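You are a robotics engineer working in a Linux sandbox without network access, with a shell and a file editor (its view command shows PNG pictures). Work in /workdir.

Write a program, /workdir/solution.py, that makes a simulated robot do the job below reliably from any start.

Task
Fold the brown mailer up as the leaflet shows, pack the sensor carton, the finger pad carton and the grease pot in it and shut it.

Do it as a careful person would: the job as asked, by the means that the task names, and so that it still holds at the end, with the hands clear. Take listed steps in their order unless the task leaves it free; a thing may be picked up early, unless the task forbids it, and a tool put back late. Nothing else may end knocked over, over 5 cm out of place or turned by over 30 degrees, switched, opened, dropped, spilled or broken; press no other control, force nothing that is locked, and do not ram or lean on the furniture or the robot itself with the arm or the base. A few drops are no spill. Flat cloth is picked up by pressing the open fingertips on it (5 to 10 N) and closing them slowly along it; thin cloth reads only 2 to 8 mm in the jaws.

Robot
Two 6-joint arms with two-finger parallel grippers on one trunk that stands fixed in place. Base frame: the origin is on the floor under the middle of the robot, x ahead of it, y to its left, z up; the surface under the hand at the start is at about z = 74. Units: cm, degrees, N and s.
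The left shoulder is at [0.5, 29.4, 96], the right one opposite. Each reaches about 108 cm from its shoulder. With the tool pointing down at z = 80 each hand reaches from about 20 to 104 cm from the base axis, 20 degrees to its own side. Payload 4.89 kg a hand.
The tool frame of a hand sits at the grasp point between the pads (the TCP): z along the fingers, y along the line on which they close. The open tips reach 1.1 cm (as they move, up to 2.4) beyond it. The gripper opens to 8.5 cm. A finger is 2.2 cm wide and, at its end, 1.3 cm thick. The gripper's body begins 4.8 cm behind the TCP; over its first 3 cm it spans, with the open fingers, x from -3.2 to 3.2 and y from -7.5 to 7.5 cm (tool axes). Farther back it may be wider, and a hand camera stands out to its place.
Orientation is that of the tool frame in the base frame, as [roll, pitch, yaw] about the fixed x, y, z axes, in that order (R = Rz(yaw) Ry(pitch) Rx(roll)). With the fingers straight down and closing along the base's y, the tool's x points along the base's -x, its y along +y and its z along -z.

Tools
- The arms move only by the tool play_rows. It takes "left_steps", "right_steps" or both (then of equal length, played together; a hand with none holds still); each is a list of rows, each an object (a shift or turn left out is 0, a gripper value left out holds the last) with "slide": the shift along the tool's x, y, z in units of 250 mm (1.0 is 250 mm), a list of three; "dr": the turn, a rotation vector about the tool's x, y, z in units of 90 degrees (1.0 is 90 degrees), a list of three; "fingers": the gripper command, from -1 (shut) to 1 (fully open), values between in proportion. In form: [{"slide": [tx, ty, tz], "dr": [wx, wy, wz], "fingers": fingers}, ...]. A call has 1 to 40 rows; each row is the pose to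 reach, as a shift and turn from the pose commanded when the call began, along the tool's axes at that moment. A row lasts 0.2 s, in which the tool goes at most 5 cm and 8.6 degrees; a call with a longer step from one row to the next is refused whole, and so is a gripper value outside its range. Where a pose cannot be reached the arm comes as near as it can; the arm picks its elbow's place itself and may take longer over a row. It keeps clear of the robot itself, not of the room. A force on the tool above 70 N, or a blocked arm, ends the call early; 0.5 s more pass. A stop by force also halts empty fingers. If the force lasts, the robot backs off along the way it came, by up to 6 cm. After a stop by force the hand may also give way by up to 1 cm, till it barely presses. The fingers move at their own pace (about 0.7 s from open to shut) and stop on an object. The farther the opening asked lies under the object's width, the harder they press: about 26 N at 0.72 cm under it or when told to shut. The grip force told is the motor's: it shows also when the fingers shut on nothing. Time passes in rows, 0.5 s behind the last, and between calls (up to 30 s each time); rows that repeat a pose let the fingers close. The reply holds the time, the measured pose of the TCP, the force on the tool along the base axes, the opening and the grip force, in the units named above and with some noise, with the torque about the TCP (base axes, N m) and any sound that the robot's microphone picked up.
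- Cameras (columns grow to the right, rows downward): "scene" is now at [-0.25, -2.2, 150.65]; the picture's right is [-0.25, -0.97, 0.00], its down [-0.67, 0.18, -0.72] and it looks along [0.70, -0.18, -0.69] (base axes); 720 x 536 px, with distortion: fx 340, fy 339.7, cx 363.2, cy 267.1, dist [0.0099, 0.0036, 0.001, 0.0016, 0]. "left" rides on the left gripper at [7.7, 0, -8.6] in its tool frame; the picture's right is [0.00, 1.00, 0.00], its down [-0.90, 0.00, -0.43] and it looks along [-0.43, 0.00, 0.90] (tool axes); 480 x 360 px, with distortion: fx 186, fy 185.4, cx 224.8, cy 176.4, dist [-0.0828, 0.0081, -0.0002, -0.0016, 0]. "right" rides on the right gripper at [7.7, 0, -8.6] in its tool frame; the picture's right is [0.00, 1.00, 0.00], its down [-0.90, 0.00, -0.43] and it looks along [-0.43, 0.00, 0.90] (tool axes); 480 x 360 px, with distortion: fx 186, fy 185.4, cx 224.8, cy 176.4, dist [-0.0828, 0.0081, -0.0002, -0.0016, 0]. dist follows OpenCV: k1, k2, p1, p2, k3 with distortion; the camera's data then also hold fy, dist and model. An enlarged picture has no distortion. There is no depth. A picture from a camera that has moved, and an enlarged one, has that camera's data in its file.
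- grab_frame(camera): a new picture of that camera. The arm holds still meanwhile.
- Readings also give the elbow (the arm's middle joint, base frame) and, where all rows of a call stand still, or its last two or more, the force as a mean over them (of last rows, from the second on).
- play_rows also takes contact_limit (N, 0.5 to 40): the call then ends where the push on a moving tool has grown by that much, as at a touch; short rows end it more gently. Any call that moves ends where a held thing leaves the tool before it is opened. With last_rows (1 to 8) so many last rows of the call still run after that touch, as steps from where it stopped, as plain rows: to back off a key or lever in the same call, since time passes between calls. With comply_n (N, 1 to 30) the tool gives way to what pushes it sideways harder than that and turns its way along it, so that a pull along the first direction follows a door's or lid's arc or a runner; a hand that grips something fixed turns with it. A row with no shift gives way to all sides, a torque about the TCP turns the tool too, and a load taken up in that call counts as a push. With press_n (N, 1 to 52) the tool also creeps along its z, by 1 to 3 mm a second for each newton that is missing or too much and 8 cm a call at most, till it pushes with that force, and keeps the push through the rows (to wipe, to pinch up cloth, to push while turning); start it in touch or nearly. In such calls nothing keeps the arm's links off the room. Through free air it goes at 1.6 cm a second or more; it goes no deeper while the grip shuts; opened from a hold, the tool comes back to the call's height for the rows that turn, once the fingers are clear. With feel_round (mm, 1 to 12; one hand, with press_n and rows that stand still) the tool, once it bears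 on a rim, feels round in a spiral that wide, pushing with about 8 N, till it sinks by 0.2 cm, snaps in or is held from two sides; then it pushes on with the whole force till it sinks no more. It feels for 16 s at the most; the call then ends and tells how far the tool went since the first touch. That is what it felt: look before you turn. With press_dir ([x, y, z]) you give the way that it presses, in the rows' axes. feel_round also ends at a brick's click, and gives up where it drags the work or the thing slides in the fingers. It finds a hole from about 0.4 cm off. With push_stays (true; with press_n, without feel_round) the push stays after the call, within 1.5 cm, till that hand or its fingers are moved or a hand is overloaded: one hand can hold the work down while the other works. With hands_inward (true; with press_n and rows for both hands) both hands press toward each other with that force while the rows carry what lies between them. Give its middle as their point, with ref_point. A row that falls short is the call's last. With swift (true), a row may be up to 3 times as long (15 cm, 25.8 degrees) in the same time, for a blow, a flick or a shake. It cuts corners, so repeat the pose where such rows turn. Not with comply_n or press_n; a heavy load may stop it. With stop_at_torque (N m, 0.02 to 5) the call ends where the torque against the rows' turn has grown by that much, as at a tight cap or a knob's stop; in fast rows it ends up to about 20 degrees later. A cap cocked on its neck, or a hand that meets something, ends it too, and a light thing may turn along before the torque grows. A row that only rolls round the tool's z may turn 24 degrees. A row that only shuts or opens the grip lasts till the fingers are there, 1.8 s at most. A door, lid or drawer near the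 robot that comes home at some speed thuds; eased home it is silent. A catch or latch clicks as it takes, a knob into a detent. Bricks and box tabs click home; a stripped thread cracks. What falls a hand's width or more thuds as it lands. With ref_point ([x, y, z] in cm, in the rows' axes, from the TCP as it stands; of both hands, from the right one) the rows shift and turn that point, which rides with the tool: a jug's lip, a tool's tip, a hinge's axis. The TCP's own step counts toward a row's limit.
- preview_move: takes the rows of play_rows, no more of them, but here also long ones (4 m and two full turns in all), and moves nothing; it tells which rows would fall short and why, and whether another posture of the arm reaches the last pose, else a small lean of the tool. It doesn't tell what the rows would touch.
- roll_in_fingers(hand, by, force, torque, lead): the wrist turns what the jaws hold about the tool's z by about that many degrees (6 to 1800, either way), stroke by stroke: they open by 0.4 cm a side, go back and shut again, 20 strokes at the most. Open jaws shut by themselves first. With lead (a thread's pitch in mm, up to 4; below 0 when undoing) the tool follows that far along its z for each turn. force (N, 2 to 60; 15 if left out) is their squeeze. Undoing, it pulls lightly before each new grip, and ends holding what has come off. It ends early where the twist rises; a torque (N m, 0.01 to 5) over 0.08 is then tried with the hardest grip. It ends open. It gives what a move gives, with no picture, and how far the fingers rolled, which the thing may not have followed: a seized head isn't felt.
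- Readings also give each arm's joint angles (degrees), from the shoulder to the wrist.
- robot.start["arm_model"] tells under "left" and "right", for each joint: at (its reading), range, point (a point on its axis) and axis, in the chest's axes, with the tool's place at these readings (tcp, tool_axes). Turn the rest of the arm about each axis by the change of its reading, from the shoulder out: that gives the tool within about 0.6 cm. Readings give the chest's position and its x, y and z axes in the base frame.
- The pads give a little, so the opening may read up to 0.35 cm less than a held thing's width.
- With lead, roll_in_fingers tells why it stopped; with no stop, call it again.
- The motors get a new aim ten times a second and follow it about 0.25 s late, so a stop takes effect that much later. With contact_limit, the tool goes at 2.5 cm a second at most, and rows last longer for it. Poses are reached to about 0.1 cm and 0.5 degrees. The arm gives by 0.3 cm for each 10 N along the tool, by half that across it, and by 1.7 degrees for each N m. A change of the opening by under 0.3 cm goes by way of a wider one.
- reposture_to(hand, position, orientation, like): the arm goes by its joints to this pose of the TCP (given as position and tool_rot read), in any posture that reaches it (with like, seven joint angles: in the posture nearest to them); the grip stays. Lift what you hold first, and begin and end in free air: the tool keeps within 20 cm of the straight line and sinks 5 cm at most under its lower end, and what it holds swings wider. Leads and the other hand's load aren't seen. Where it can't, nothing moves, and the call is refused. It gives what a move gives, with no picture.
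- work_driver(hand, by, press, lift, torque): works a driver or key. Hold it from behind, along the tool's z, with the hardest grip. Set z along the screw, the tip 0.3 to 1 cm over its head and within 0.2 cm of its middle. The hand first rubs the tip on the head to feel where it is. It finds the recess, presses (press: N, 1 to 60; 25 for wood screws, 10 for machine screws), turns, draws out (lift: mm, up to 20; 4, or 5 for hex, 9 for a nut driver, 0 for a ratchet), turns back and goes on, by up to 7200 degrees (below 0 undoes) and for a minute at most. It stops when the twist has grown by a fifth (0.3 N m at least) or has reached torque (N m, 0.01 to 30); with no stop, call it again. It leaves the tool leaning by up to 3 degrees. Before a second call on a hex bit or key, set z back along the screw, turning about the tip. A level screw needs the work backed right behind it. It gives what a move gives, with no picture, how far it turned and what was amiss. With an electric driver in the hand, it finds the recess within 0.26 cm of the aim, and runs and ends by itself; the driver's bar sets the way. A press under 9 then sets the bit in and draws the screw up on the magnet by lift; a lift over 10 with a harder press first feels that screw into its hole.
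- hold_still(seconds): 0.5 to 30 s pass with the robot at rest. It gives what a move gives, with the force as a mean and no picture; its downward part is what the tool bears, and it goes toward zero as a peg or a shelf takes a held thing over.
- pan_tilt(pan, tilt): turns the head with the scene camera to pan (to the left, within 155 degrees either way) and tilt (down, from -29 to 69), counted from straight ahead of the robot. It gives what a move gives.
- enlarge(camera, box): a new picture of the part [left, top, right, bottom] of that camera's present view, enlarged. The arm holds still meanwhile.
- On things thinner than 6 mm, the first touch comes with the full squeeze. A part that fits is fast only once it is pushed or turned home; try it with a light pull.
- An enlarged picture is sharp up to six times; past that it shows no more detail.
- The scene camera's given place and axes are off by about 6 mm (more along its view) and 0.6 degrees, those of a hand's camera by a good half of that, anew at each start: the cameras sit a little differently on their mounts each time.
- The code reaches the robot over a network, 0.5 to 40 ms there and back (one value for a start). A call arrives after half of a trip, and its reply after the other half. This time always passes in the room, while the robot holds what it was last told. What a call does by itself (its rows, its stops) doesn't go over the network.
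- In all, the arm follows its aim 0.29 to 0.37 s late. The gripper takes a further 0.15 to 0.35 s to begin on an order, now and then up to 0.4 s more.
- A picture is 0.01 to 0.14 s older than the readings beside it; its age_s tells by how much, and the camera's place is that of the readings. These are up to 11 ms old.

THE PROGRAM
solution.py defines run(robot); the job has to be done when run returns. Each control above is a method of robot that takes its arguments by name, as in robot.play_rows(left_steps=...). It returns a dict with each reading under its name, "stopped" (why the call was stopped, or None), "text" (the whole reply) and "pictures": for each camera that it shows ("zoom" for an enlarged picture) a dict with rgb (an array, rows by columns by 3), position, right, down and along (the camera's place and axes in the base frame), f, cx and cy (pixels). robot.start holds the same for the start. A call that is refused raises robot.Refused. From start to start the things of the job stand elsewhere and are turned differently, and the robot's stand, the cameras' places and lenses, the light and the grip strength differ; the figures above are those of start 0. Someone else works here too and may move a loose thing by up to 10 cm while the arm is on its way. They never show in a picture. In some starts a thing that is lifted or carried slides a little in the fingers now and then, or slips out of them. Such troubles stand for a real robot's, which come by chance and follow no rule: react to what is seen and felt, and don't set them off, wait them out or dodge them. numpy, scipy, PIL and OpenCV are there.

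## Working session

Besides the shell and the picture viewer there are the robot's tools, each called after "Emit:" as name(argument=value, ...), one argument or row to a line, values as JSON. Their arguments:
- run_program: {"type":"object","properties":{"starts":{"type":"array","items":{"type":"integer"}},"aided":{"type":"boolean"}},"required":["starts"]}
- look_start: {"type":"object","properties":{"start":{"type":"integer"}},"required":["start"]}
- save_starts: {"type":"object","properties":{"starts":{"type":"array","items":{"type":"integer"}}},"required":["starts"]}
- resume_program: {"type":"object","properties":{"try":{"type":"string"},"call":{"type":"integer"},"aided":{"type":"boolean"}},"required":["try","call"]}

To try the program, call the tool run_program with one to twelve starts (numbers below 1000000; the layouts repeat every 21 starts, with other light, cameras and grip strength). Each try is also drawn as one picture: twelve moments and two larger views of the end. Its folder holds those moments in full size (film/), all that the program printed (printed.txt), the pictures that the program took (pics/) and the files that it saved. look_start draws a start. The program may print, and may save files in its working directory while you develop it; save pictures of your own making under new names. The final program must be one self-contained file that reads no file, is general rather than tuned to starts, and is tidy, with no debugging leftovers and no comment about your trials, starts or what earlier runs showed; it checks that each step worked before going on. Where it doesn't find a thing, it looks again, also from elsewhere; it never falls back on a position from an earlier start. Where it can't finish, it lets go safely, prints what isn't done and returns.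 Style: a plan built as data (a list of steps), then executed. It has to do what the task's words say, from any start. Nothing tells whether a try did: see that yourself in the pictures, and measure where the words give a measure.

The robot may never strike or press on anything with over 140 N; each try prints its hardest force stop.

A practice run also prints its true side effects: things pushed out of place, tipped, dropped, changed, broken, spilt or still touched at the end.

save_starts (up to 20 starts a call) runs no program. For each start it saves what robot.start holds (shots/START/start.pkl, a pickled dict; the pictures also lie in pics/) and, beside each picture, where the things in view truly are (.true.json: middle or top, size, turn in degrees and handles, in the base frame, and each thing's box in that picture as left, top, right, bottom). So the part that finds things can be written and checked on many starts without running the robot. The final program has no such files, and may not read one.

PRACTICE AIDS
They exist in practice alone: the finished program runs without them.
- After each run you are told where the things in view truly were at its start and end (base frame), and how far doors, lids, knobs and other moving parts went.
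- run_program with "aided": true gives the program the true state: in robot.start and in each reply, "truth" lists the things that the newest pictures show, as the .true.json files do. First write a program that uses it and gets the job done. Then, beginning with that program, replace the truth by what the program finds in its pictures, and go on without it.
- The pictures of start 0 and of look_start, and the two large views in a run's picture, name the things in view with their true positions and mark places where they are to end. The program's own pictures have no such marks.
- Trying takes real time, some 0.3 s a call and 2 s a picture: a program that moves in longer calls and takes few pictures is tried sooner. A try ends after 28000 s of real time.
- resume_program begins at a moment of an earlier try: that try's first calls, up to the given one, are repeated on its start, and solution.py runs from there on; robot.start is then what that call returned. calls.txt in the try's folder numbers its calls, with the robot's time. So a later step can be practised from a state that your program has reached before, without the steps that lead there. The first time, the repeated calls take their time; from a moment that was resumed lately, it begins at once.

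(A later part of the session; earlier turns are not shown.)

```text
truly, at the end (base frame, cm): brown mailer middle [60.6, 26.0, 74.1], turned -73.0 degrees; brown mailer left wall top middle [58.0, 34.5, 79.3], turned to 89.5 degrees (shut 90.0, open 0.0); brown mailer left front ear middle [55.2, 33.6, 76.6], turned to 89.4 degrees (shut 90.0, open 0.0); brown mailer left lid wing middle [58.1, 33.9, 77.3], turned to 88.8 degrees (shut 90.0, open 0.0); brown mailer left outer wall middle [58.0, 34.7, 76.7], turned to 89.5 degrees (shut 90.0, open 0.0); brown mailer left inner wall middle [58.1, 34.2, 76.8], turned to 89.7 degrees (shut 90.0, open 0.0); brown mailer lid middle [60.6, 26.0, 79.2], turned to 89.9 degrees (shut 90.0, open 0.0); brown mailer tuck flap middle [55.9, 24.6, 76.8], turned to 89.7 degrees (shut 90.0, open 0.0); brown mailer front wall middle [55.7, 24.5, 76.7], turned to 89.0 degrees (shut 90.0, open 0.0); brown mailer back wall middle [65.4, 27.5, 76.7], turned to 91.5 degrees (shut 90.0, open 0.0); brown mailer right wall top middle [63.2, 17.5, 79.3], turned to 93.3 degrees (shut 90.0, open 0.0); brown mailer right lid wing middle [62.9, 18.0, 77.3], turned to 88.8 degrees (shut 90.0, open 0.0)
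truly, parts that move: brown mailer right inner wall turns from 90 (shut) to 0 (open) degrees: -0 at the start, -62.6 to 104.7 on the way, 85.9 at the end; brown mailer right wall top turns from 90 (shut) to 0 (open) degrees: -0 at the start, -0 to 128.4 on the way, 93.3 at the end; brown mailer right outer wall turns from 90 (shut) to 0 (open) degrees: -0 at the start, -0.3 to 90.1 on the way, 89.5 at the end; brown mailer right front ear turns from 90 (shut) to 0 (open) degrees: -0 at the start, -57 to 154.6 on the way, 89.4 at the end; brown mailer front wall turns from 90 (shut) to 0 (open) degrees: 0 at the start, 0 to 156.9 on the way, 89 at the end; brown mailer right back ear turns from 90 (shut) to 0 (open) degrees: 0 at the start, -74.6 to 154.8 on the way, 89.5 at the end; brown mailer left front ear turns from 90 (shut) to 0 (open) degrees: -0 at the start, -57 to 159.3 on the way, 89.4 at the end; brown mailer right lid wing turns from 90 (shut) to 0 (open) degrees: 0 at the start, 0 to 137.5 on the way, 88.8 at the end
Trying to shut the lid: stopped in row 17 (left hand): the force on the tool passed its limit at 70 N (the readings are from after the stop); the commanded pose is now the measured one.
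The mailer is folded, packed and shut.

start 162: the program ran to its end; ended at 978 s after 406 calls; force stops 0; side effects: none; picture: runs/047_start162/film.png
truly, at the start (base frame, cm): brown mailer middle [82.4, -3.2, 74.1], turned 74.0 degrees; sensor carton middle [99.5, 22.4, 75.1], turned 119.0 degrees; brown mailer inside top [82.0, -3.1, 74.2], turned 74.0 degrees; finger pad carton middle [106.9, 17.7, 75.0], turned 13.0 degrees; grease pot middle [58.2, -19.6, 75.2], turned -6.0 degrees; brown mailer left lid wing middle [64.7, -8.7, 74.1], turned to 0.0 degrees (shut 90.0, open 0.0); brown mailer left back ear middle [72.1, -11.8, 74.1], turned to 0.0 degrees (shut 90.0, open 0.0); brown mailer tuck flap middle [60.7, 3.0, 74.1], turned to -0.0 degrees (shut 90.0, open 0.0); brown mailer lid middle [67.7, 1.0, 74.1], turned to -0.0 degrees (shut 90.0, open 0.0); brown mailer right lid wing middle [70.3, 10.8, 74.1], turned to 0.0 degrees (shut 90.0, open 0.0); brown mailer left inner wall middle [77.6, -19.8, 74.1], turned to -0.0 degrees (shut 90.0, open 0.0); brown mailer left wall top middle [78.4, -17.2, 74.1], turned to -0.0 degrees (shut 90.0, open 0.0); brown mailer left outer wall middle [79.2, -14.5, 74.1], turned to -0.0 degrees (shut 90.0, open 0.0); brown mailer back wall middle [75.0, -1.1, 74.1], turned to -0.0 degrees (shut 90.0, open 0.0); brown mailer right back ear middle [78.2, 9.5, 74.1], turned to 0.0 degrees (shut 90.0, open 0.0); brown mailer left front ear middle [86.6, -15.9, 74.1], turned to -0.0 degrees (shut 90.0, open 0.0)
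truly, at the end (base frame, cm): brown mailer middle [64.1, -18.7, 74.1], turned -102.0 degrees; brown mailer inside top [64.5, -18.8, 74.2], turned -102.0 degrees; finger pad carton middle [65.7, -14.0, 75.2], turned 78.0 degrees; grease pot middle [64.7, -19.2, 75.4], turned -7.0 degrees; brown mailer right wall top middle [62.3, -27.4, 79.3], turned to 90.1 degrees (shut 90.0, open 0.0); brown mailer right outer wall middle [62.3, -27.6, 76.7], turned to 89.5 degrees (shut 90.0, open 0.0); brown mailer right lid wing middle [62.3, -26.8, 77.3], turned to 88.8 degrees (shut 90.0, open 0.0); brown mailer right inner wall middle [62.4, -27.1, 76.8], turned to 89.1 degrees (shut 90.0, open 0.0); brown mailer lid middle [64.1, -18.7, 79.2], turned to 89.2 degrees (shut 90.0, open 0.0); brown mailer tuck flap middle [59.3, -17.7, 76.9], turned to 90.3 degrees (shut 90.0, open 0.0); brown mailer front wall middle [59.1, -17.7, 76.7], turned to 89.0 degrees (shut 90.0, open 0.0)
truly, parts that move: brown mailer left lid wing turns from 90 (shut) to 0 (open) degrees: 0 at the start, 0 to 141.4 on the way, 88.8 at the end; brown mailer left back ear turns from 90 (shut) to 0 (open) degrees: 0 at the start, -74.8 to 151.7 on the way, 89.5 at the end; brown mailer tuck flap turns from 90 (shut) to 0 (open) degrees: -0 at the start, -1.8 to 137.7 on the way, 90.3 at the end; brown mailer lid turns from 90 (shut) to 0 (open) degrees: -0 at the start, -72.9 to 89.3 on the way, 89.2 at the end; brown mailer right lid wing turns from 90 (shut) to 0 (open) degrees: 0 at the start, 0 to 146.5 on the way, 88.8 at the end; brown mailer left inner wall turns from 90 (shut) to 0 (open) degrees: -0 at the start, -51.1 to 103.5 on the way, 85 at the end; brown mailer left wall top turns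 from 90 (shut) to 0 (open) degrees: -0 at the start, -0.1 to 109 on the way, 94.2 at the end; brown mailer left outer wall turns from 90 (shut) to 0 (open) degrees: -0 at the start, -0.3 to 90.6 on the way, 89.5 at the end
The mailer is folded, packed and shut.

start 163: the program ran to its end; ended at 1045 s after 439 calls; force stops 0; side effects: none; picture: runs/047_start163/film.png
truly, at the start (base frame, cm): brown mailer middle [78.5, -18.4, 74.1], turned 18.0 degrees; sensor carton middle [105.7, 16.0, 75.1], turned 149.0 degrees; brown mailer inside top [78.4, -18.1, 74.2], turned 18.0 degrees; finger pad carton middle [89.1, 15.7, 75.0], turned -123.0 degrees; grease pot middle [57.1, -17.7, 75.2], turned -55.0 degrees; brown mailer tuck flap middle [71.4, 3.0, 74.1], turned to -0.0 degrees (shut 90.0, open 0.0); brown mailer left inner wall middle [62.1, -23.9, 74.1], turned to -0.0 degrees (shut 90.0, open 0.0); brown mailer left wall top middle [64.7, -23.0, 74.1], turned to -0.0 degrees (shut 90.0, open 0.0); brown mailer left outer wall middle [67.4, -22.1, 74.1], turned to -0.0 degrees (shut 90.0, open 0.0); brown mailer left front ear middle [70.4, -29.1, 74.1], turned to -0.0 degrees (shut 90.0, open 0.0); brown mailer left back ear middle [65.6, -14.8, 74.1], turned to 0.0 degrees (shut 90.0, open 0.0); brown mailer lid middle [73.7, -3.9, 74.1], turned to -0.0 degrees (shut 90.0, open 0.0); brown mailer right lid wing middle [83.3, -0.6, 74.1], turned to 0.0 degrees (shut 90.0, open 0.0); brown mailer left lid wing middle [64.0, -7.0, 74.1], turned to 0.0 degrees (shut 90.0, open 0.0); brown mailer front wall middle [80.9, -25.7, 74.1], turned to 0.0 degrees (shut 90.0, open 0.0)
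truly, at the end (base frame, cm): brown mailer middle [64.0, -11.6, 74.1], turned -109.0 degrees; brown mailer inside top [64.3, -11.7, 74.2], turned -109.0 degrees; finger pad carton middle [65.9, -7.0, 75.2], turned -109.0 degrees; grease pot middle [64.0, -12.0, 75.4], turned -68.0 degrees; brown mailer right wall top middle [61.0, -19.9, 79.3], turned to 94.0 degrees (shut 90.0, open 0.0); shallow arm cover middle [73.5, 66.5, 76.3], turned -135.0 degrees; brown mailer right outer wall middle [60.9, -20.2, 76.7], turned to 89.5 degrees (shut 90.0, open 0.0); brown mailer right front ear middle [58.2, -19.0, 76.6], turned to 89.4 degrees (shut 90.0, open 0.0); brown mailer right lid wing middle [61.1, -19.4, 77.2], turned to 88.8 degrees (shut 90.0, open 0.0); brown mailer right inner wall middle [61.1, -19.7, 76.7], turned to 85.2 degrees (shut 90.0, open 0.0)
truly, parts that move: brown mailer tuck flap turns from 90 (shut) to 0 (open) degrees: -0 at the start, -2.5 to 140.3 on the way, 88.8 at the end; brown mailer left inner wall turns from 90 (shut) to 0 (open) degrees: -0 at the start, -4.3 to 106.1 on the way, 90.6 at the end; brown mailer left wall top turns from 90 (shut) to 0 (open) degrees: -0 at the start, -0.7 to 93.9 on the way, 88.6 at the end; brown mailer left outer wall turns from 90 (shut) to 0 (open) degrees: -0 at the start, -0.3 to 90.8 on the way, 89.5 at the end; brown mailer left front ear turns from 90 (shut) to 0 (open) degrees: -0 at the start, -59.9 to 161.9 on the way, 89.6 at the end; brown mailer left back ear turns from 90 (shut) to 0 (open) degrees: 0 at the start, -74.9 to 149.3 on the way, 89.5 at the end; brown mailer lid turns from 90 (shut) to 0 (open) degrees: -0 at the start, -73.5 to 90.9 on the way, 90.8 at the end; brown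 mailer right lid wing turns from 90 (shut) to 0 (open) degrees: 0 at the start, 0 to 142.6 on the way, 88.8 at the end
Trying to raise and crease the right side wall: the flap did not lift.
The finger pad carton has slipped from the fingers.
The mailer is folded, packed and shut.

start 164: the program ran to its end; ended at 950 s after 394 calls; force stops 0; side effects: none; picture: runs/047_start164/film.png
truly, at the start (base frame, cm): brown mailer middle [49.6, 45.9, 74.1], turned 27.0 degrees; sensor carton middle [47.1, 81.9, 75.1], turned -106.0 degrees; brown mailer inside top [49.5, 46.3, 74.2], turned 27.0 degrees; finger pad carton middle [60.7, 73.9, 75.0], turned 139.0 degrees; grease pot middle [40.0, 24.4, 75.2], turned -58.0 degrees; brown mailer tuck flap middle [39.5, 66.1, 74.1], turned to -0.0 degrees (shut 90.0, open 0.0); brown mailer lid middle [42.8, 59.6, 74.1], turned to -0.0 degrees (shut 90.0, open 0.0); brown mailer left lid wing middle [33.6, 55.1, 74.1], turned to 0.0 degrees (shut 90.0, open 0.0); brown mailer right lid wing middle [51.8, 64.3, 74.1], turned to 0.0 degrees (shut 90.0, open 0.0); brown mailer back wall middle [46.2, 52.8, 74.1], turned to -0.0 degrees (shut 90.0, open 0.0); brown mailer left back ear middle [36.4, 47.7, 74.1], turned to 0.0 degrees (shut 90.0, open 0.0); brown mailer left front ear middle [43.2, 34.2, 74.1], turned to -0.0 degrees (shut 90.0, open 0.0); brown mailer right back ear middle [56.1, 57.6, 74.1], turned to 0.0 degrees (shut 90.0, open 0.0)
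truly, at the end (base frame, cm): brown mailer middle [46.3, 28.2, 74.1], turned -73.0 degrees; sensor carton middle [48.3, 23.6, 75.3], turned -73.0 degrees; brown mailer left wall top middle [43.7, 36.7, 79.3], turned to 93.3 degrees (shut 90.0, open 0.0); brown mailer left lid wing middle [43.8, 36.1, 77.2], turned to 88.8 degrees (shut 90.0, open 0.0); brown mailer left outer wall middle [43.6, 36.9, 76.7], turned to 89.5 degrees (shut 90.0, open 0.0); brown mailer left inner wall middle [43.8, 36.4, 76.7], turned to 85.9 degrees (shut 90.0, open 0.0); brown mailer left front ear middle [40.9, 35.8, 76.6], turned to 89.4 degrees (shut 90.0, open 0.0); brown mailer lid middle [46.3, 28.2, 79.1], turned to 90.8 degrees (shut 90.0, open 0.0); brown mailer back wall middle [51.2, 29.7, 76.7], turned to 91.5 degrees (shut 90.0, open 0.0); brown mailer tuck flap middle [41.6, 26.8, 76.6], turned to 88.7 degrees (shut 90.0, open 0.0); brown mailer front wall middle [41.4, 26.7, 76.7], turned to 89.0 degrees (shut 90.0, open 0.0); brown mailer right wall top middle [49.0, 19.8, 79.3], turned to 97.1 degrees (shut 90.0, open 0.0); brown mailer right lid wing middle [48.7, 20.3, 77.2], turned to 88.8 degrees (shut 90.0, open 0.0); brown mailer right back ear middle [51.7, 20.6, 76.5], turned to 89.5 degrees (shut 90.0, open 0.0); brown mailer right inner wall middle [48.9, 20.0, 76.7], turned to 82.1 degrees (shut 90.0, open 0.0); brown mailer right outer wall middle [49.1, 19.6, 76.7], turned to 89.5 degrees (shut 90.0, open 0.0)
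truly, parts that move: brown mailer tuck flap turns from 90 (shut) to 0 (open) degrees: -0 at the start, -2.6 to 138.5 on the way, 88.7 at the end; brown mailer lid turns from 90 (shut) to 0 (open) degrees: -0 at the start, -72.3 to 90.9 on the way, 90.8 at the end; brown mailer left lid wing turns from 90 (shut) to 0 (open) degrees: 0 at the start, 0 to 147.3 on the way, 88.8 at the end; brown mailer right lid wing turns from 90 (shut) to 0 (open) degrees: 0 at the start, 0 to 141.3 on the way, 88.8 at the end; brown mailer back wall turns from 90 (shut) to 0 (open) degrees: -0 at the start, -0 to 161.6 on the way, 91.5 at the end; brown mailer left back ear turns from 90 (shut) to 0 (open) degrees: 0 at the start, -41.1 to 151.7 on the way, 89.5 at the end; brown mailer left front ear turns from 90 (shut) to 0 (open) degrees: -0 at the start, -60.7 to 157.3 on the way, 89.4 at the end; brown mailer right back ear turns from 90 (shut) to 0 (open) degrees: 0 at the start, -73.3 to 150.9 on the way, 89.5 at the end
The sensor carton has slipped from the fingers.
The mailer is folded, packed and shut.

start 165: the program ran to its end; ended at 1024 s after 428 calls; force stops 0; side effects: none; picture: runs/047_start165/film.png
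truly, at the start (base frame, cm): brown mailer middle [83.6, -2.5, 74.1], turned 146.0 degrees; sensor carton middle [93.1, 18.9, 75.1], turned -34.0 degrees; brown mailer inside top [83.3, -2.8, 74.2], turned 146.0 degrees; finger pad carton middle [103.2, 8.5, 75.0], turned 62.0 degrees; grease pot middle [68.8, -31.4, 75.2], turned -62.0 degrees; brown mailer tuck flap middle [71.0, -21.2, 74.1], turned to -0.0 degrees (shut 90.0, open 0.0); brown mailer right front ear middle [78.6, 9.9, 74.1], turned to -0.0 degrees (shut 90.0, open 0.0); brown mailer right inner wall middle [69.2, 7.1, 74.1], turned to -0.0 degrees (shut 90.0, open 0.0); brown mailer right lid wing middle [66.5, -9.7, 74.1], turned to 0.0 degrees (shut 90.0, open 0.0); brown mailer right wall top middle [71.5, 5.6, 74.1], turned to -0.0 degrees (shut 90.0, open 0.0); brown mailer lid middle [75.0, -15.2, 74.1], turned to -0.0 degrees (shut 90.0, open 0.0); brown mailer right outer wall middle [73.9, 4.0, 74.1], turned to -0.0 degrees (shut 90.0, open 0.0); brown mailer left lid wing middle [83.4, -21.0, 74.1], turned to 0.0 degrees (shut 90.0, open 0.0); brown mailer right back ear middle [70.2, -2.6, 74.1], turned to 0.0 degrees (shut 90.0, open 0.0); brown mailer front wall middle [87.8, 3.8, 74.1], turned to 0.0 degrees (shut 90.0, open 0.0); brown mailer back wall middle [79.3, -8.9, 74.1], turned to -0.0 degrees (shut 90.0, open 0.0)
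truly, at the end (base frame, cm): brown mailer middle [64.3, -22.5, 74.1], turned -103.0 degrees; sensor carton middle [63.7, -27.8, 75.3], turned -103.0 degrees; brown mailer inside top [64.7, -22.6, 74.2], turned -103.0 degrees; grease pot middle [64.8, -21.9, 75.4], turned -62.0 degrees; brown mailer right wall top middle [62.4, -31.2, 79.3], turned to 91.3 degrees (shut 90.0, open 0.0); brown mailer right lid wing middle [62.3, -30.6, 77.4], turned to 88.8 degrees (shut 90.0, open 0.0); brown mailer right outer wall middle [62.3, -31.4, 76.7], turned to 89.5 degrees (shut 90.0, open 0.0); brown mailer right inner wall middle [62.4, -30.9, 76.8], turned to 87.9 degrees (shut 90.0, open 0.0); brown mailer lid middle [64.3, -22.5, 79.3], turned to 88.9 degrees (shut 90.0, open 0.0); brown mailer tuck flap middle [59.5, -21.4, 76.9], turned to 90.6 degrees (shut 90.0, open 0.0); brown mailer front wall middle [59.3, -21.4, 76.7], turned to 89.0 degrees (shut 90.0, open 0.0); shallow arm cover middle [77.1, 62.9, 76.3], turned -135.0 degrees; brown mailer back wall middle [69.2, -23.6, 76.7], turned to 91.5 degrees (shut 90.0, open 0.0)
truly, parts that move: brown mailer tuck flap turns from 90 (shut) to 0 (open) degrees: -0 at the start, -1.7 to 139 on the way, 90.6 at the end; brown mailer right front ear turns from 90 (shut) to 0 (open) degrees: -0 at the start, -52.4 to 159.7 on the way, 89.4 at the end; brown mailer right inner wall turns from 90 (shut) to 0 (open) degrees: -0 at the start, -62.3 to 90.1 on the way, 87.9 at the end; brown mailer right lid wing turns from 90 (shut) to 0 (open) degrees: 0 at the start, 0 to 143.1 on the way, 88.8 at the end; brown mailer right wall top turns from 90 (shut) to 0 (open) degrees: -0 at the start, -0 to 130 on the way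, 91.3 at the end; brown mailer lid turns from 90 (shut) to 0 (open) degrees: -0 at the start, -73.2 to 89 on the way, 88.9 at the end; brown mailer right outer wall turns from 90 (shut) to 0 (open) degrees: -0 at the start, -0.3 to 89.5 on the way, 89.5 at the end; brown mailer left lid wing turns from 90 (shut) to 0 (open) degrees: 0 at the start, 0 to 142.3 on the way, 88.7 at the end
Trying to raise the front wall: the flap did not lift.
Trying to shut the lid: the lid has caught on something.
The mailer is folded, packed and shut.

start 166: the program ran to its end; ended at 965 s after 408 calls; force stops 0; side effects: none; picture: runs/047_start166/film.png
truly, at the start (base frame, cm): brown mailer middle [71.7, -23.9, 74.1], turned 14.0 degrees; sensor carton middle [81.5, 5.7, 75.1], turned -17.0 degrees; brown mailer inside top [71.6, -23.5, 74.2], turned 14.0 degrees; finger pad carton middle [100.4, 8.3, 75.0], turned -123.0 degrees; grease pot middle [50.5, -30.8, 75.2], turned -150.0 degrees; brown mailer left inner wall middle [54.9, -28.0, 74.1], turned to -0.0 degrees (shut 90.0, open 0.0); brown mailer left front ear middle [62.8, -33.8, 74.1], turned to -0.0 degrees (shut 90.0, open 0.0); brown mailer left wall top middle [57.6, -27.3, 74.1], turned to -0.0 degrees (shut 90.0, open 0.0); brown mailer tuck flap middle [66.4, -2.0, 74.1], turned to -0.0 degrees (shut 90.0, open 0.0); brown mailer left outer wall middle [60.4, -26.7, 74.1], turned to -0.0 degrees (shut 90.0, open 0.0); brown mailer left back ear middle [59.2, -19.2, 74.1], turned to 0.0 degrees (shut 90.0, open 0.0); brown mailer left lid wing middle [58.2, -11.3, 74.1], turned to 0.0 degrees (shut 90.0, open 0.0); brown mailer front wall middle [73.5, -31.4, 74.1], turned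 to 0.0 degrees (shut 90.0, open 0.0); brown mailer lid middle [68.1, -9.1, 74.1], turned to -0.0 degrees (shut 90.0, open 0.0); brown mailer back wall middle [69.9, -16.4, 74.1], turned to -0.0 degrees (shut 90.0, open 0.0); brown mailer right lid wing middle [78.0, -6.5, 74.1], turned to 0.0 degrees (shut 90.0, open 0.0)
truly, at the end (base frame, cm): brown mailer middle [59.9, -19.9, 74.1], turned -104.0 degrees; brown mailer inside top [60.3, -20.0, 74.2], turned -104.0 degrees; finger pad carton middle [61.4, -14.8, 75.2], turned -104.0 degrees; grease pot middle [60.3, -20.0, 75.4], turned -145.0 degrees; brown mailer right wall top middle [57.8, -28.5, 79.3], turned to 88.7 degrees (shut 90.0, open 0.0); brown mailer right outer wall middle [57.7, -28.7, 76.7], turned to 89.5 degrees (shut 90.0, open 0.0); brown mailer right lid wing middle [57.8, -27.9, 77.2], turned to 89.9 degrees (shut 90.0, open 0.0); brown mailer right inner wall middle [57.8, -28.2, 76.8], turned to 90.4 degrees (shut 90.0, open 0.0); brown mailer lid middle [59.9, -19.9, 79.1], turned to 90.7 degrees (shut 90.0, open 0.0); brown mailer front wall middle [54.8, -18.6, 76.7], turned to 87.5 degrees (shut 90.0, open 0.0); brown mailer tuck flap middle [55.1, -18.7, 76.6], turned to 88.8 degrees (shut 90.0, open 0.0); shallow arm cover middle [73.5, 66.5, 76.3], turned -135.0 degrees; brown mailer back wall middle [64.8, -21.1, 76.7], turned to 91.5 degrees (shut 90.0, open 0.0)
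truly, parts that move: brown mailer left inner wall turns from 90 (shut) to 0 (open) degrees: -0 at the start, -43.2 to 108.7 on the way, 89.5 at the end; brown mailer left front ear turns from 90 (shut) to 0 (open) degrees: -0 at the start, -61.9 to 158.8 on the way, 89.4 at the end; brown mailer left wall top turns from 90 (shut) to 0 (open) degrees: -0 at the start, -0.6 to 100.9 on the way, 89.7 at the end; brown mailer tuck flap turns from 90 (shut) to 0 (open) degrees: -0 at the start, -2.3 to 139.1 on the way, 88.8 at the end; brown mailer left outer wall turns from 90 (shut) to 0 (open) degrees: -0 at the start, -0.2 to 90.3 on the way, 89.5 at the end; brown mailer left back ear turns from 90 (shut) to 0 (open) degrees: 0 at the start, -41.3 to 147.3 on the way, 89.5 at the end; brown mailer left lid wing turns from 90 (shut) to 0 (open) degrees: 0 at the start, 0 to 140 on the way, 88.8 at the end; brown mailer front wall turns from 90 (shut) to 0 (open) degrees: 0 at the start, 0 to 158.2 on the way, 87.5 at the end
The mailer is folded, packed and shut.

start 167: the program ran to its end; ended at 630 s after 263 calls; force stops 2, the hardest at 78 N; side effects: none; picture: runs/047_start167/film.png
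truly, at the start (base frame, cm): brown mailer middle [64.6, -10.8, 74.1], turned -139.0 degrees; sensor carton middle [91.7, 11.7, 75.1], turned 118.0 degrees; brown mailer inside top [64.8, -11.1, 74.2], turned -139.0 degrees; finger pad carton middle [89.4, -2.0, 75.0], turned 8.0 degrees; grease pot middle [62.2, -35.2, 75.2], turned 171.0 degrees; brown mailer right lid wing middle [66.9, -29.1, 74.1], turned to 0.0 degrees (shut 90.0, open 0.0); brown mailer left front ear middle [68.0, 2.1, 74.1], turned to -0.0 degrees (shut 90.0, open 0.0); brown mailer front wall middle [59.6, -5.0, 74.1], turned to 0.0 degrees (shut 90.0, open 0.0); brown mailer right back ear middle [61.1, -23.7, 74.1], turned to 0.0 degrees (shut 90.0, open 0.0); brown mailer lid middle [74.5, -22.4, 74.1], turned to -0.0 degrees (shut 90.0, open 0.0); brown mailer tuck flap middle [79.2, -27.9, 74.1], turned to -0.0 degrees (shut 90.0, open 0.0); brown mailer right inner wall middle [51.4, -22.0, 74.1], turned to -0.0 degrees (shut 90.0, open 0.0); brown mailer right wall top middle [53.5, -20.2, 74.1], turned to -0.0 degrees (shut 90.0, open 0.0); brown mailer left outer wall middle [73.4, -3.2, 74.1], turned to -0.0 degrees (shut 90.0, open 0.0); brown mailer right front ear middle [51.3, -12.3, 74.1], turned to -0.0 degrees (shut 90.0, open 0.0); brown mailer right outer wall middle [55.7, -18.4, 74.1], turned to -0.0 degrees (shut 90.0, open 0.0)
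truly, at the end (base frame, cm): brown mailer middle [53.9, -29.5, 78.5], turned -102.0 degrees; sensor carton middle [91.7, 11.7, 75.1], turned 118.0 degrees; brown mailer inside top [54.2, -29.5, 78.2], turned -102.0 degrees; finger pad carton middle [84.0, 3.2, 75.0], turned 7.0 degrees; grease pot middle [61.7, -53.0, 75.2], turned 172.0 degrees; brown mailer right front ear middle [52.7, -38.3, 82.6], turned to 89.4 degrees (shut 90.0, open 0.0); brown mailer right wall top middle [56.4, -39.1, 81.1], turned to 86.0 degrees (shut 90.0, open 0.0); brown mailer right outer wall middle [54.2, -38.9, 79.8], turned to 89.4 degrees (shut 90.0, open 0.0); brown mailer right inner wall middle [54.3, -38.4, 79.8], turned to 93.2 degrees (shut 90.0, open 0.0); brown mailer front wall middle [53.5, -29.4, 84.5], turned to 83.3 degrees (shut 90.0, open 0.0); brown mailer right back ear middle [55.7, -39.0, 77.1], turned to 89.4 degrees (shut 90.0, open 0.0); brown mailer right lid wing middle [63.7, -42.0, 75.1], turned to 0.0 degrees (shut 90.0, open 0.0); shallow arm cover middle [66.5, 59.4, 76.3], turned -135.0 degrees; brown mailer back wall middle [58.6, -30.5, 75.2], turned to 85.7 degrees (shut 90.0, open 0.0); brown mailer left front ear middle [56.6, -21.0, 82.6], turned to 89.4 degrees (shut 90.0, open 0.0); brown mailer lid middle [65.7, -32.1, 75.2], turned to -37.4 degrees (shut 90.0, open 0.0)
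truly, parts that move: brown mailer right lid wing turns from 90 (shut) to 0 (open) degrees: 0 at the start, 0 to 0.1 on the way, 0 at the end; brown mailer left front ear turns from 90 (shut) to 0 (open) degrees: -0 at the start, -67.3 to 158.9 on the way, 89.4 at the end; brown mailer front wall turns from 90 (shut) to 0 (open) degrees: 0 at the start, 0 to 159.8 on the way, 83.3 at the end; brown mailer right back ear turns from 90 (shut) to 0 (open) degrees: 0 at the start, -40.9 to 157.3 on the way, 89.4 at the end; brown mailer lid turns from 90 (shut) to 0 (open) degrees: -0 at the start, -73.1 to 7.6 on the way, -37.4 at the end; brown mailer tuck flap turns from 90 (shut) to 0 (open) degrees: -0 at the start, -2.2 to 138 on the way, 21.2 at the end; brown mailer right inner wall turns from 90 (shut) to 0 (open) degrees: -0 at the start, -63.1 to 113.3 on the way, 93.2 at the end; brown mailer right wall top turns from 90 (shut) to 0 (open) degrees: -0 at the start, -0 to 129.4 on the way, 86 at the end
Trying to lock the right side wall: stopped in row 3 (left hand): the force on the tool passed its limit at 70 N (the readings are from after the stop); the commanded pose is now the measured one.
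Trying to lock the right side wall: stopped in row 7 (left hand): the force on the tool passed its limit at 78 N (the readings are from after the stop); the commanded pose is now the measured one.
Trying to lock the right side wall: the mailer does not look as it should.
Trying to lock the right side wall: the mailer does not look as it should.
Not done: lock the right side wall; see that both side walls hold; pack the sensor carton at the right end; pack the finger pad carton at the left end; pack the grease pot between them; see that all is packed; fold the lid's wings and tuck flap; shut the lid
```

```bash
cd /workdir; ./sec 047_start151 10 12 150 | cut -c1-2600; echo; ./sec 047_start167 10 12 150 | cut -c1-1800
```

```text
222 held 0.93 0.23 lF[2 -2 42]| feel 0.05/2 0.06/2 0.11/-1 0.08/0 0.02/1| bite 9.7|231 42 -0.44 rF[6 -2 3] lF[-0 -1 40] RIW=30 RWT=14|233 50 rF[1 -0 1] RIW=37|235 pinched rF[-16 -1 -0] lF[2 1 42] ro0.17 RIW=46 ROW=8 RWT=11|237 up rF[0 -0 -10] RIW=19 ROW=83 RWT=1|238 pinched rF[-7 -1 -7] ro0.17 RIW=51 ROW=44 RWT=9| push 0.00/-7 0.00/1 0.00/7 0.04/13 0.06/19 0.09/23 0.55/15 0.69/17 0.81/19|248 compressed 3.8 rF[11 -1 10] lF[-1 1 41] RIW=-62 ROW=42 RWT=128 e[-0.38 0.23 0.8]|250 off rF[1 0 -0] RIW=-23 RWT=73|253 held 0.93 0.21 lF[-2 -0 20]|255 V lF[0 -0 22] RIW=-18 ROW=81 RWT=94|260 astride rF[-3 1 -1] RFE=89 RIW=67 ROW=89 RWT=97|#261 stop: row 3 (left hand): the force on the tool passed its limit at 70 |TROUBLE stopped in row 3 (left hand): the force on the tool passed its limit at 70 N (the readings are from after the stop); the commanded pose is now|261 failed rF[1 1 1] lF[0 -2 4] RIW=75 RWT=91| !! heard: click|#264 stop: row 7 (left hand): the force on the tool passed its limit at 81 |TROUBLE stopped in row 7 (left hand): the force on the tool passed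 its limit at 81 N (the readings are from after the stop); the commanded pose is now|264 failed rF[-13 -2 -3] lF[14 3 1] RIW=91 e[-0.25 -1.49 2.0]|#265 JUMP brown mailer [61.7, -17.9, 95.6] [60.3, -18.2, 74.1] [ 60. -12. 99.] [ 60. -26. 99.]| !! heard: thud|267 found 0.60 rF[-1 -0 -1] lF[-1 0 -1] L=-41 TF=22 e[-0.38 -0.10 0.9]|268 found 0.77 91 e[-0.29 -0.06 0.1]|273 held 0.92 0.10 lF[1 -1 23]|275 V lF[-1 -0 22]|280 astride|281 shut o0.64 rF[-3 1 -0]|282 down o0.64 rF[-0 -5 17]|284 open rF[-0 0 0] RIW=89|286 top rF[2 -2 15] lF[0 1 21] RIW=86|288 V rF[1 1 -0]|293 astride|294 shut o0.64 rF[-7 -0 0] lF[3 1 22] RWT=94|295 down o0.64 rF[-4 -6 18]|297 open rF[-0 0 -0]|299 top rF[1 1 13]|301 V rF[-0 0 0]|306 astride|307 shut o0.63 lF[1 -1 22]|308 down o0.63 rF[-1 -2 18] lF[0 1 21]|310 open rF[-0 -0 -0]|312 top rF[0 -1 11]|TROUBLE the side wall's tab did not click home ['lock_side_wall:1663']|312 failed|316 found 0.77 rF[-1 -1 0] lF[-0 1 -0] e[-0.32 -0.06 0.1]|317 found 0.79 92 e[-0.32 -0.07 0.1]|322 held 0.94 0.14 lF[0 0 23]|324 V|329 astride|330 shut o0.64 rF[-7 -0 0]|331 down o0.64 rF[-3 -6 19] lF[3 1 22]|333 open rF[-0 -1 0]|335 top rF[1 -3 12]|337 V rF[1 1 1] lF[1 -0 22]|342 astride|343 shut o0.65 rF[-7 -1 -2] lF[4 -2 23] e[-0.05 -0.14 -0.9]|344 down o0.65 rF[-6 -5 12]|346 open rF[-1 -0 0]|348 top rF[-0 -5 15] lF[3 -0 22]|350 V rF[0 1 0]|355 astride LWT=93 RIW=83|356 shut o0.64 rF[3 0 -5]|357 down o0.64 rF[5 -6 18] lF[0 2 22]|359 open rF[-0 -0 1]|361 top rF[0 -2 10]|TROUBLE the side wall's tab did not click home

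215 held 0.92 0.24 lF[2 -1 41]| feel 0.05/2 0.05/1 0.06/1 0.00/1| bite 8.2|223 42 -0.26 rF[3 -1 2] RIW=32 RWT=14|225 50 RIW=36|227 pinched rF[-16 -0 0] ro0.19 RIW=45 ROW=8 RWT=11|229 up rF[-0 -2 -7] RIW=18 ROW=85 RWT=1|230 pinched rF[-6 -2 -5] ro0.19 RIW=50 ROW=45 RWT=10| push 0.00/-1 0.00/3 0.00/12 0.02/17 0.05/21 0.51/14 0.68/16 0.80/17|239 compressed 4.0 rF[12 -1 12] lF[-2 0 41] RIW=-63 ROW=41 RWT=129 e[-0.26 0.02 0.3]|241 off rF[-0 0 -0] RIW=-26 RWT=74|244 held 0.96 0.14 lF[1 3 23]|246 V lF[1 0 22] RIW=-22 ROW=85 RWT=91|251 astride rF[-3 1 -1] RIW=63 ROW=89 RWT=100|#252 stop: row 3 (left hand): the force on the tool passed its limit at 70 |TROUBLE stopped in row 3 (left hand): the force on the tool passed its limit at 70 N (the readings are from after the stop); the commanded pose is now|252 failed rF[2 -1 5] lF[1 0 2] RIW=71 RWT=94 e[-0.06 -0.01 -0.2]|#255 stop: row 7 (left hand): the force on the tool passed its limit at 78 |TROUBLE stopped in row 7 (left hand): the force on the tool passed its limit at 78 N (the readings are from after the stop); the commanded pose is now|255 failed rF[-11 -3 -2] lF[11 3 0] FW=83 RIW=101 RWT=79 e[-0.19 -0.62 2.2]|#256 JUMP brown mailer [52.7, -25.3, 95.4] [53.9, -29.5, 78.5] [ 51. -19. 99.] [ 52. -34. 99.]| !! heard: thud|TROUBLE the mailer does not look as it should ['recover:1155', 'find_mailer:1215']|260 failed rF[0 0 1] lF[1 -0 0] L=-37 RIW=93 RWT=86 e[3.52 1.55 2.1]|TROUBLE the mailer does not look as it should ['recover:1155', 'find_mailer:1215']|263 failed|263 end|
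```

```bash
cd /workdir; ./sec 047_start155 7 9 150 | cut -c1-2600; echo; ./sec 047_start163 10 11 150 | cut -c1-1500; echo;  ./sec 047_start165 5 6 150 | cut -c1-1200; grep -h 'bite' runs/047*/log.txt | awk '{printf "%s ",$2}'; echo; grep -h '   push' runs/047*/log.txt
```

```text
158 held 0.98 0.16 rF[-1 -3 41] RWT=3|161 ear over LBE=157|165 ear over LBE=91 LFE=160|#167 stop: row 6 (right hand): the held thing left the tool; the commanded |170 found 0.70 90 93 rF[0 -0 0] LFE=93 e[-0.16 0.02 0.1]| ex left front ear 100 1.3/0.8| ex left back ear 100 2.1/1.4|175 held 0.92 0.26 rF[-2 -1 42]| feel 0.04/0 0.04/-1 0.15/3 0.19/2 0.24/0 0.17/5| bite 2.6|185 42 -0.75 LWT=0|187 50|TROUBLE the flap did not lift ['crease_side_wall:1601', 'lift_flap:1507']|187 failed|191 found 0.71 rF[-0 -0 1] e[-0.19 0.06 0.0]|192 found 0.72 e[-0.19 0.06 0.0]|198 held 0.93 0.22 rF[-2 0 42]| feel 0.04/0 0.04/1 0.17/2 0.17/1 0.14/3 0.17/4 0.23/3 0.25/1|209 50|211 pinched|TROUBLE the fingers missed the card ['crease_side_wall:1603', 'pinch:1107']|211 failed|215 found 0.71 rF[-1 -0 -0] e[-0.18 0.03 0.1]|216 found 0.71 e[-0.18 0.03 0.1]|222 held 0.92 0.20 rF[-2 -3 43] BW=83| feel 0.08/1 0.04/1 0.11/5 0.19/1 0.14/4 0.17/5| bite 3.9|232 42 -0.71|234 50|TROUBLE the flap did not lift ['crease_side_wall:1601', 'lift_flap:1507']|234 failed|238 found 0.71 rF[-0 -0 0] e[-0.14 0.02 0.2]|239 found 0.71 e[-0.15 0.02 0.2]|245 held 0.93 0.19 rF[-3 1 41]| feel 0.06/-0 0.06/1 0.12/6 0.20/3 0.20/2 0.25/0 0.16/5 0.19/3|256 50|258 pinched rF[1 -2 44]|TROUBLE the fingers missed the card ['crease_side_wall:1603', 'pinch:1107']|258 failed|261 end rF[-0 1 1] e[-0.03 -0.40 -0.0]|

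221 held 0.93 0.10 lF[1 -2 43]| feel 0.03/2 0.04/2 0.04/1 0.03/1 0.01/1| bite 9.9|230 42 -0.54 RIW=34 RWT=14|232 50 RIW=38|TROUBLE the flap did not lift ['crease_side_wall:1601', 'lift_flap:1507']|232 failed|236 found 0.64 rF[-0 -1 -1] lF[-0 -0 -1] RIW=15 RWT=-0 e[-0.23 0.12 -0.3]|237 found 0.63 e[-0.24 0.13 -0.3]|243 held 0.92 0.11 lF[2 -3 41]| feel 0.02/1 0.11/-1 0.02/2 0.02/2 0.03/1| bite 9.1|252 42 -0.54 lF[0 -1 41] RIW=32 ROW=6 RWT=10|254 50 rF[2 -0 1] RIW=39 ROW=2 RWT=13|256 pinched rF[-15 -0 0] ro0.21 RIW=46 ROW=8 e[-0.31 0.34 0.3]|258 up rF[1 -1 -6] RIW=19 ROW=84 RWT=1|259 pinched rF[-8 -1 -8] lF[3 -1 41] ro0.21 RIW=51 ROW=45 RWT=9| push 0.00/-6 0.00/2 0.00/9 0.03/14 0.07/20 0.09/24 0.59/15 0.77/17|268 compressed 4.0 rF[11 -0 10] lF[-0 1 40] RIW=-55 ROW=42 RWT=120|270 off rF[-0 0 -0] RIW=-21 RWT=68|

119 held 0.90 0.53 lF[0 -2 41] BW=90 LBE=-40 L=-36| feel 0.02/0 -0.01/-1 -0.00/0| bite 9.1|125 42 -0.07 lF[0 1 41] FW=3 e[0.08 0.24 1.0]|127 50|TROUBLE the flap did not lift ['raise_front_wall:1568', 'lift_flap:1507']|127 failed|131 found 0.95 lF[-1 -0 2] TF=20 e[0.06 -0.02 -0.2]|132 found 0.95 1 e[0.06 -0.01 -0.2]|139 held 0.64 0.52 lF[2 3 42] BW=88| feel 0.03/0 -0.01/0 0.07/-1| bite 11.0|145 42 -0.00 rF[1 -5 2] FW=46 e[0.06 0.06 0.9]|147 50|149 over rF[1 0 6] FW=156 LFE=-52 RFE=-52|153 found 0.90 99 rF[1 -0 -2] lF[1 -1 -0] LFE=-27 RFE=-27 e[0.05 0.09 -0.2]| ex front wall 95 5.4/4.2|
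9.4 9.9 7.7 8.6 9.7 9.0 9.6 8.2 9.2 10.4 11.4 7.8 7.5 8.5 10.7 9.7 9.7 9.4 2.6 3.9 9.4 8.7 8.8 8.6 9.1 9.7 9.9 7.4 9.1 10.9 9.7 9.9 9.1 10.6 8.1 9.1 8.9 9.2 9.1 11.0 6.6 8.6 8.8 10.2 9.0 7.9 7.6 9.8 9.9 8.2 
   push 0.00/-2 0.00/2 0.00/8 0.01/13 0.04/15 0.06/21 0.46/15 0.61/18 0.73/18
   push 0.00/-5 0.00/0 0.00/7 0.04/14 0.06/19 0.11/24 0.52/16 0.62/17 0.75/20
   push 0.00/-7 0.00/-1 0.00/4 0.00/7 0.01/9 0.06/13 0.12/18 0.17/20 0.22/22 0.32/26 0.39/27 0.47/32 0.50/33 0.62/37
   push 0.00/-3 0.00/3 0.00/7 0.03/16 0.14/17 0.43/13 0.56/18 0.74/18
   push 0.00/4 0.00/7 0.03/16 0.06/22 0.45/15 0.55/16 0.75/18
   push 0.00/-1 0.00/4 0.00/8 0.04/13 0.10/16 0.24/18 0.37/19 0.43/24 0.51/28 0.54/29 0.65/35 0.70/37 0.79/41
   push 0.00/-10 0.00/-3 0.00/3 0.00/6 0.08/11 0.10/15 0.16/21 0.21/23 0.26/28 0.30/29 0.35/33 0.38/35 0.50/38 0.54/41
   push 0.00/-7 0.00/1 0.00/7 0.04/13 0.06/19 0.09/23 0.55/15 0.69/17 0.81/19
   push 0.00/3 0.00/10 0.01/15 0.04/21 0.28/16 0.54/16 0.67/18 0.81/17
   push 0.00/3 0.00/7 0.02/12 0.01/18 0.03/21 0.51/15 0.68/17 0.79/17
   push 0.00/-6 0.00/-3 0.00/3 0.00/8 0.02/12 0.05/16 0.18/18 0.38/16 0.51/20 0.58/22 0.66/25 0.70/29 0.73/32
   push 0.00/-6 0.00/-2 0.00/3 0.00/9 0.02/15 0.07/18 0.10/22 0.54/16 0.69/17 0.88/18
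   push 0.00/-12 0.00/-5 0.00/1 0.00/5 0.03/10 0.06/14 0.08/20 0.09/22 0.16/27 0.19/30 0.23/34 0.27/38 0.33/40 0.36/44
   push 0.00/-6 0.00/2 0.00/9 0.03/14 0.07/20 0.09/24 0.59/15 0.77/17
   push 0.00/-8 0.00/-1 0.00/4 0.02/8 0.04/16 0.07/20 0.36/17 0.56/16 0.76/17
   push 0.00/2 0.00/9 0.04/15 0.06/19 0.19/18 0.51/14 0.72/17
   push 0.00/-7 0.00/2 0.00/8 0.02/14 0.03/16 0.17/18 0.49/17 0.61/18 0.70/22 0.72/23
   push 0.00/3 0.00/11 0.06/15 0.31/15 0.54/14 0.66/17 0.80/18
   push 0.00/-4 0.00/0 0.00/6 0.02/11 0.07/15 0.08/20 0.16/23 0.39/20 0.58/22 0.68/25 0.75/28
   push 0.00/4 0.00/10 0.02/16 0.05/20 0.31/16 0.57/16 0.74/17
   push 0.00/-10 0.00/-5 0.00/3 0.00/8 0.03/11 0.08/15 0.13/19 0.21/23 0.24/25 0.39/28 0.47/32 0.56/35 0.67/38 0.70/44
   push 0.00/-1 0.00/3 0.00/12 0.02/17 0.05/21 0.51/14 0.68/16 0.80/17
```

```bash
cd /workdir; ls runs/047_start151 | grep -v -E 'view_|state_'; sed -n 256,266p runs/047_start151/calls.txt | cut -c1-400; ls runs/047_start151/film; sed -n 247,256p runs/047_start167/calls.txt | cut -c1-300
```

```text
calls.txt
film
film.png
log.txt
pics
printed.txt
solution.py
256 624.6 s play_rows
257 626.7 s play_rows
258 628.1 s play_rows
259 629.4 s play_rows
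260 631.1 s play_rows
261 632.0 s play_rows
262 634.3 s play_rows
263 636.6 s play_rows
264 638.4 s play_rows
265 642.8 s play_rows
266 647.4 s play_rows
00_0s.png
01_31s.png
02_81s.png
03_110s.png
04_141s.png
05_212s.png
06_272s.png
07_390s.png
08_484s.png
09_597s.png
10_819s.png
11_864s.png
247 595.7 s play_rows
248 597.2 s play_rows
249 598.7 s play_rows
250 600.0 s play_rows
251 601.8 s play_rows
252 602.8 s play_rows
253 604.5 s play_rows
254 606.2 s play_rows
255 608.1 s play_rows
256 612.7 s play_rows
```

```bash
cd /workdir; ./sec 047_start159 18 19 150 | cut -c1-2600; echo; ./sec 047_start165 18 19 150 | cut -c1-2600; echo;  ./sec 047_start148 17 19 150 | cut -c1-2000
```

```text
328 held 1.00 0.60 rF[1 -2 23]|330 shutting lF[0 1 1] L=36 RLW=84 TF=63 e[-0.12 -0.34 0.9]|331 shutting rF[2 -4 22] lF[-3 5 8] L=45 RLW=87 TF=47|332 shutting lF[-3 1 6] TF=74 e[-0.38 -0.94 5.4]|333 shutting lF[-0 0 3] TF=95|334 shutting rF[1 -1 23] TF=115 e[-0.52 -1.13 6.9]|#335 stop: row 4 (left hand): the held thing left the tool; the commanded p|336 shutting TF=126|337 shutting TF=141|#338 stop: row 5 (left hand): the held thing left the tool; the commanded p|#339 stop: row 2 (left hand): the held thing left the tool; the commanded p|340 shutting L=53|341 shutting lF[-1 -2 4] L=61 TF=137|342 shutting lF[0 1 0] L=68 TF=103 e[-0.54 -0.73 2.9]|343 shutting L=73 TF=99 e[-0.58 -1.22 3.1] s(5.2 0.5 1.3 -2)|344 shutting L=82 TF=95|345 shutting lF[-1 -1 2] L=90 TF=90|#348 stop: row 17 (left hand): the force on the tool passed its limit at 70|TROUBLE stopped in row 17 (left hand): the force on the tool passed its limit at 70 N (the readings are from after the stop); the commanded pose is no|348 failed rF[-0 -2 2] lF[-1 -2 5]|353 found 0.62 rF[0 -0 -0] lF[0 -0 0] BW=92 e[-0.15 -0.04 -0.0]|354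 found 0.99 87 e[-0.14 -0.07 -0.1]|360 held 1.00 0.44 rF[-0 1 20]|362 shutting|363 shutting|364 shutting|365 shutting|366 shutting|367 shutting|368 shutting rF[0 -2 22]|369 shutting|370 shutting|371 shutting|372 shutting|373 shutting|374 shutting|377 ready|378 squared FW=89 e[0.02 0.33 -2.2]|380 off rF[1 0 21]|383 found 0.99 87 rF[-0 -0 0] e[-0.12 -0.07 -0.0]| ex lid 90 5.6/4.8|386 end|

385 held 0.97 0.25|387 shutting rF[-1 0 0] L=31|388 shutting LLW=88 L=47 RLW=88|389 shutting|390 shutting rF[2 12 7] L=36 TF=83|TROUBLE the lid has caught on something ['shut_lid:1815', 'ease:1806']|390 failed| !! right hand out of reach, approached as far as the arm can: row 1 (row 1: the arm can't take that pose from this posture; short by 0.0 cm and 3.0 d|395 found 0.65 rF[0 -0 1] lF[1 1 -1] BW=92 L=16 RLW=85 TF=63 e[-0.07 0.10 -0.4]|396 found 1.00 13 e[-0.06 0.11 -0.5]|402 held 1.00 0.27 lF[0 0 20] LLW=84|404 shutting L=31|405 shutting LLW=88 L=49 RLW=88|406 shutting|407 shutting TF=70|408 shutting TF=83|409 shutting TF=103|410 shutting rF[1 -2 2] TF=119|411 shutting L=57|412 shutting L=66|413 shutting rF[-0 2 1] L=70 TF=99|414 shutting L=75|415 shutting rF[-1 -1 2] L=83 TF=94|416 shutting L=89 TF=90|419 ready rF[0 -0 -0]|420 squared FW=89 e[-0.09 0.31 0.5]|422 off|425 found 1.00 89 lF[-0 -0 0] e[-0.05 0.02 -0.5]| ex lid 85 6.3/4.7|428 end|

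320 found 0.86 -42 19 e[-0.34 -0.02 0.1]|324 held 0.96 0.61 lF[-0 1 21]|327 pinched rF[-0 2 2] ro0.20 BW=87 L=-32 TF=16|331 pinched rF[-2 -0 0] ro0.23 L=1 TF=2 e[-0.26 -0.17 -0.8]|336 wing over rF[1 0 -0] lF[-1 0 -0] LLW=148 e[-0.11 -0.24 0.3]|339 pinched ro0.20 lo0.22 LLW=88|345 wing over RLW=143|348 pinched ro0.21 lo0.22 RLW=85|354 held 0.94 0.48 lF[0 -2 22]|357 pinched rF[0 1 3] ro0.22 e[-0.10 -0.11 -0.8]|359 tuck over L=-45 TF=120|364 found 0.97 -25 62 86 88 rF[1 -0 0] L=-20 TF=63 e[-0.38 0.10 -0.2]| ex lid -25 7.3/6.5| ex tuck flap 60 3.3/1.5| ex left lid wing 110 0.7/0.7|TROUBLE the left lid wing is not seen where it should stand ['expect:1245']|364 failed|368 found 0.98 lF[-1 -0 -0] e[-0.34 0.06 0.2]|369 found 0.99 -24 62 88 89 e[-0.32 0.03 0.0]|371 found 0.98 -24 62 e[-0.33 0.03 0.1]|375 held 0.93 0.58 lF[-0 0 23]|378 pinched rF[1 1 5] ro0.16 BW=92 L=-23|382 pinched rF[-1 -0 -1] ro0.24 L=-3 TF=2|387 wing over rF[1 0 0] lF[-1 -1 -0] LLW=148|390 pinched ro0.20 lo0.19 LLW=89 e[-0.37 0.21 0.1]|396 wing over RLW=138|399 pinched ro0.18 lo0.19 RLW=85|405 held 0.98 0.57 lF[1 -1 22]|408 pinched rF[1 1 3] ro0.21|410 tuck over BW=87 L=-47 TF=120|415 found 0.99 -23 64 87 88 rF[-0 -0 0] BW=91 L=-20 TF=63 e[-0.38 0.06 -0.3]| ex lid -25 7.3/6.4| ex tuck flap 60 3.2/2.3| ex left lid wing 115 0.6/0.6|TROUBLE the left lid wing is not seen where it should stand ['expect:1245']|415 failed|419 found 0.99 lF[-0 1 0] e[-0.35 0.04 0.0]|420 found 1.00 -23 64 89 88 e[-0.33 -0.00 -0.2]|422 found 1.00 -22 63 e[-0.35 0.01 -0.2]|426 held 1.00 0.57 lF[-1 0 21]|429 pinched rF[0 -0 3] ro0.21|433 pinched rF[-1 -1 -0] ro0.25 L=-3 TF=3|438 wing over lF[-0 -0 1] LLW=147 e[-0.28 0.21 0.3]|441 pinched ro0.19 lo0.23 LLW=89|447 wing over RLW=141|450 pinched ro0.19 lo0.23 RLW=85|456 held 1.00 0.51 lF[1 1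 22]|459 pinched rF[1 0 3] ro0.20|461 tuck over BW=85 L=-44 TF=119|466 found 0.97 -27 65 85 88 rF[-0 0 0] BW=89 L=-20 TF=62 e[-0.40 0.09 0.0]| ex lid -30 7.4/6.4| ex tuck flap 60 3.3/2.5| ex left lid
```

```bash
cd /workdir; ls runs/047_start155/film; ls runs/047_start155 | grep view_ | tail -22 | tr '\n' ' '; head -12 runs/047_start155/log.txt | cut -c1-200; grep -h 'feel' runs/047_start155/log.txt | head -3
```

```text
00_0s.png
01_34s.png
02_63s.png
03_92s.png
04_125s.png
05_163s.png
06_207s.png
07_259s.png
08_324s.png
09_408s.png
10_505s.png
11_618s.png
view_078_right.pkl view_081_right.pkl view_083_left.pkl view_084_scene.pkl view_089_left.pkl view_116_scene.pkl view_122_left.pkl view_136_scene.pkl view_141_left.pkl view_153_scene.pkl view_158_right.pkl view_170_scene.pkl view_175_right.pkl view_191_scene.pkl view_192_scene.pkl view_198_right.pkl view_215_scene.pkl view_216_scene.pkl view_222_right.pkl view_238_scene.pkl view_239_scene.pkl view_245_right.pkl == 0 find the mailer and the items at call 0
survey (62.0 -12.0 -105.0) [0.96, 0.97, 0.96]
#6 13s survey e[0.43 0.49 0.7]
== 1 slide the blank to where both hands reach it at call 6
#8 sight s right 0.93 (91.2 -1.0 163.7) e[-0.18 -0.13 1]
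#10 sight s right 0.91 (91.3 -1.1 162.7) e[-0.09 -0.17 -0]
#13 39s gripped 4.01
#15 45s set down 4.01 0.00
#18 sight s right 0.93 (71.7 -39.7 163.1) e[-0.21 -0.41 1]
#20 sight g right 0.94 (44.2 -16.8 -5.6) e[-0.24 -0.29 0]
#21 JUMP grease pot [44.4, -16.5, 75.2] [48.7, -10.5, 75.2] [ 47.  50. 104.] [ 44. -17.  80.]
#22 JUMP grease pot [48.7, -10.5, 75.2] [50.1, -8.6, 75.2] [ 47.  50. 104.] [ 44. -17.  77.]
   feel 0.06/-0 0.04/0 -0.02/0 0.15/-0
   feel 0.05/-0 0.06/-0 0.04/0
   feel 0.04/0 0.04/-1 0.15/3 0.19/2 0.24/0 0.17/5
```

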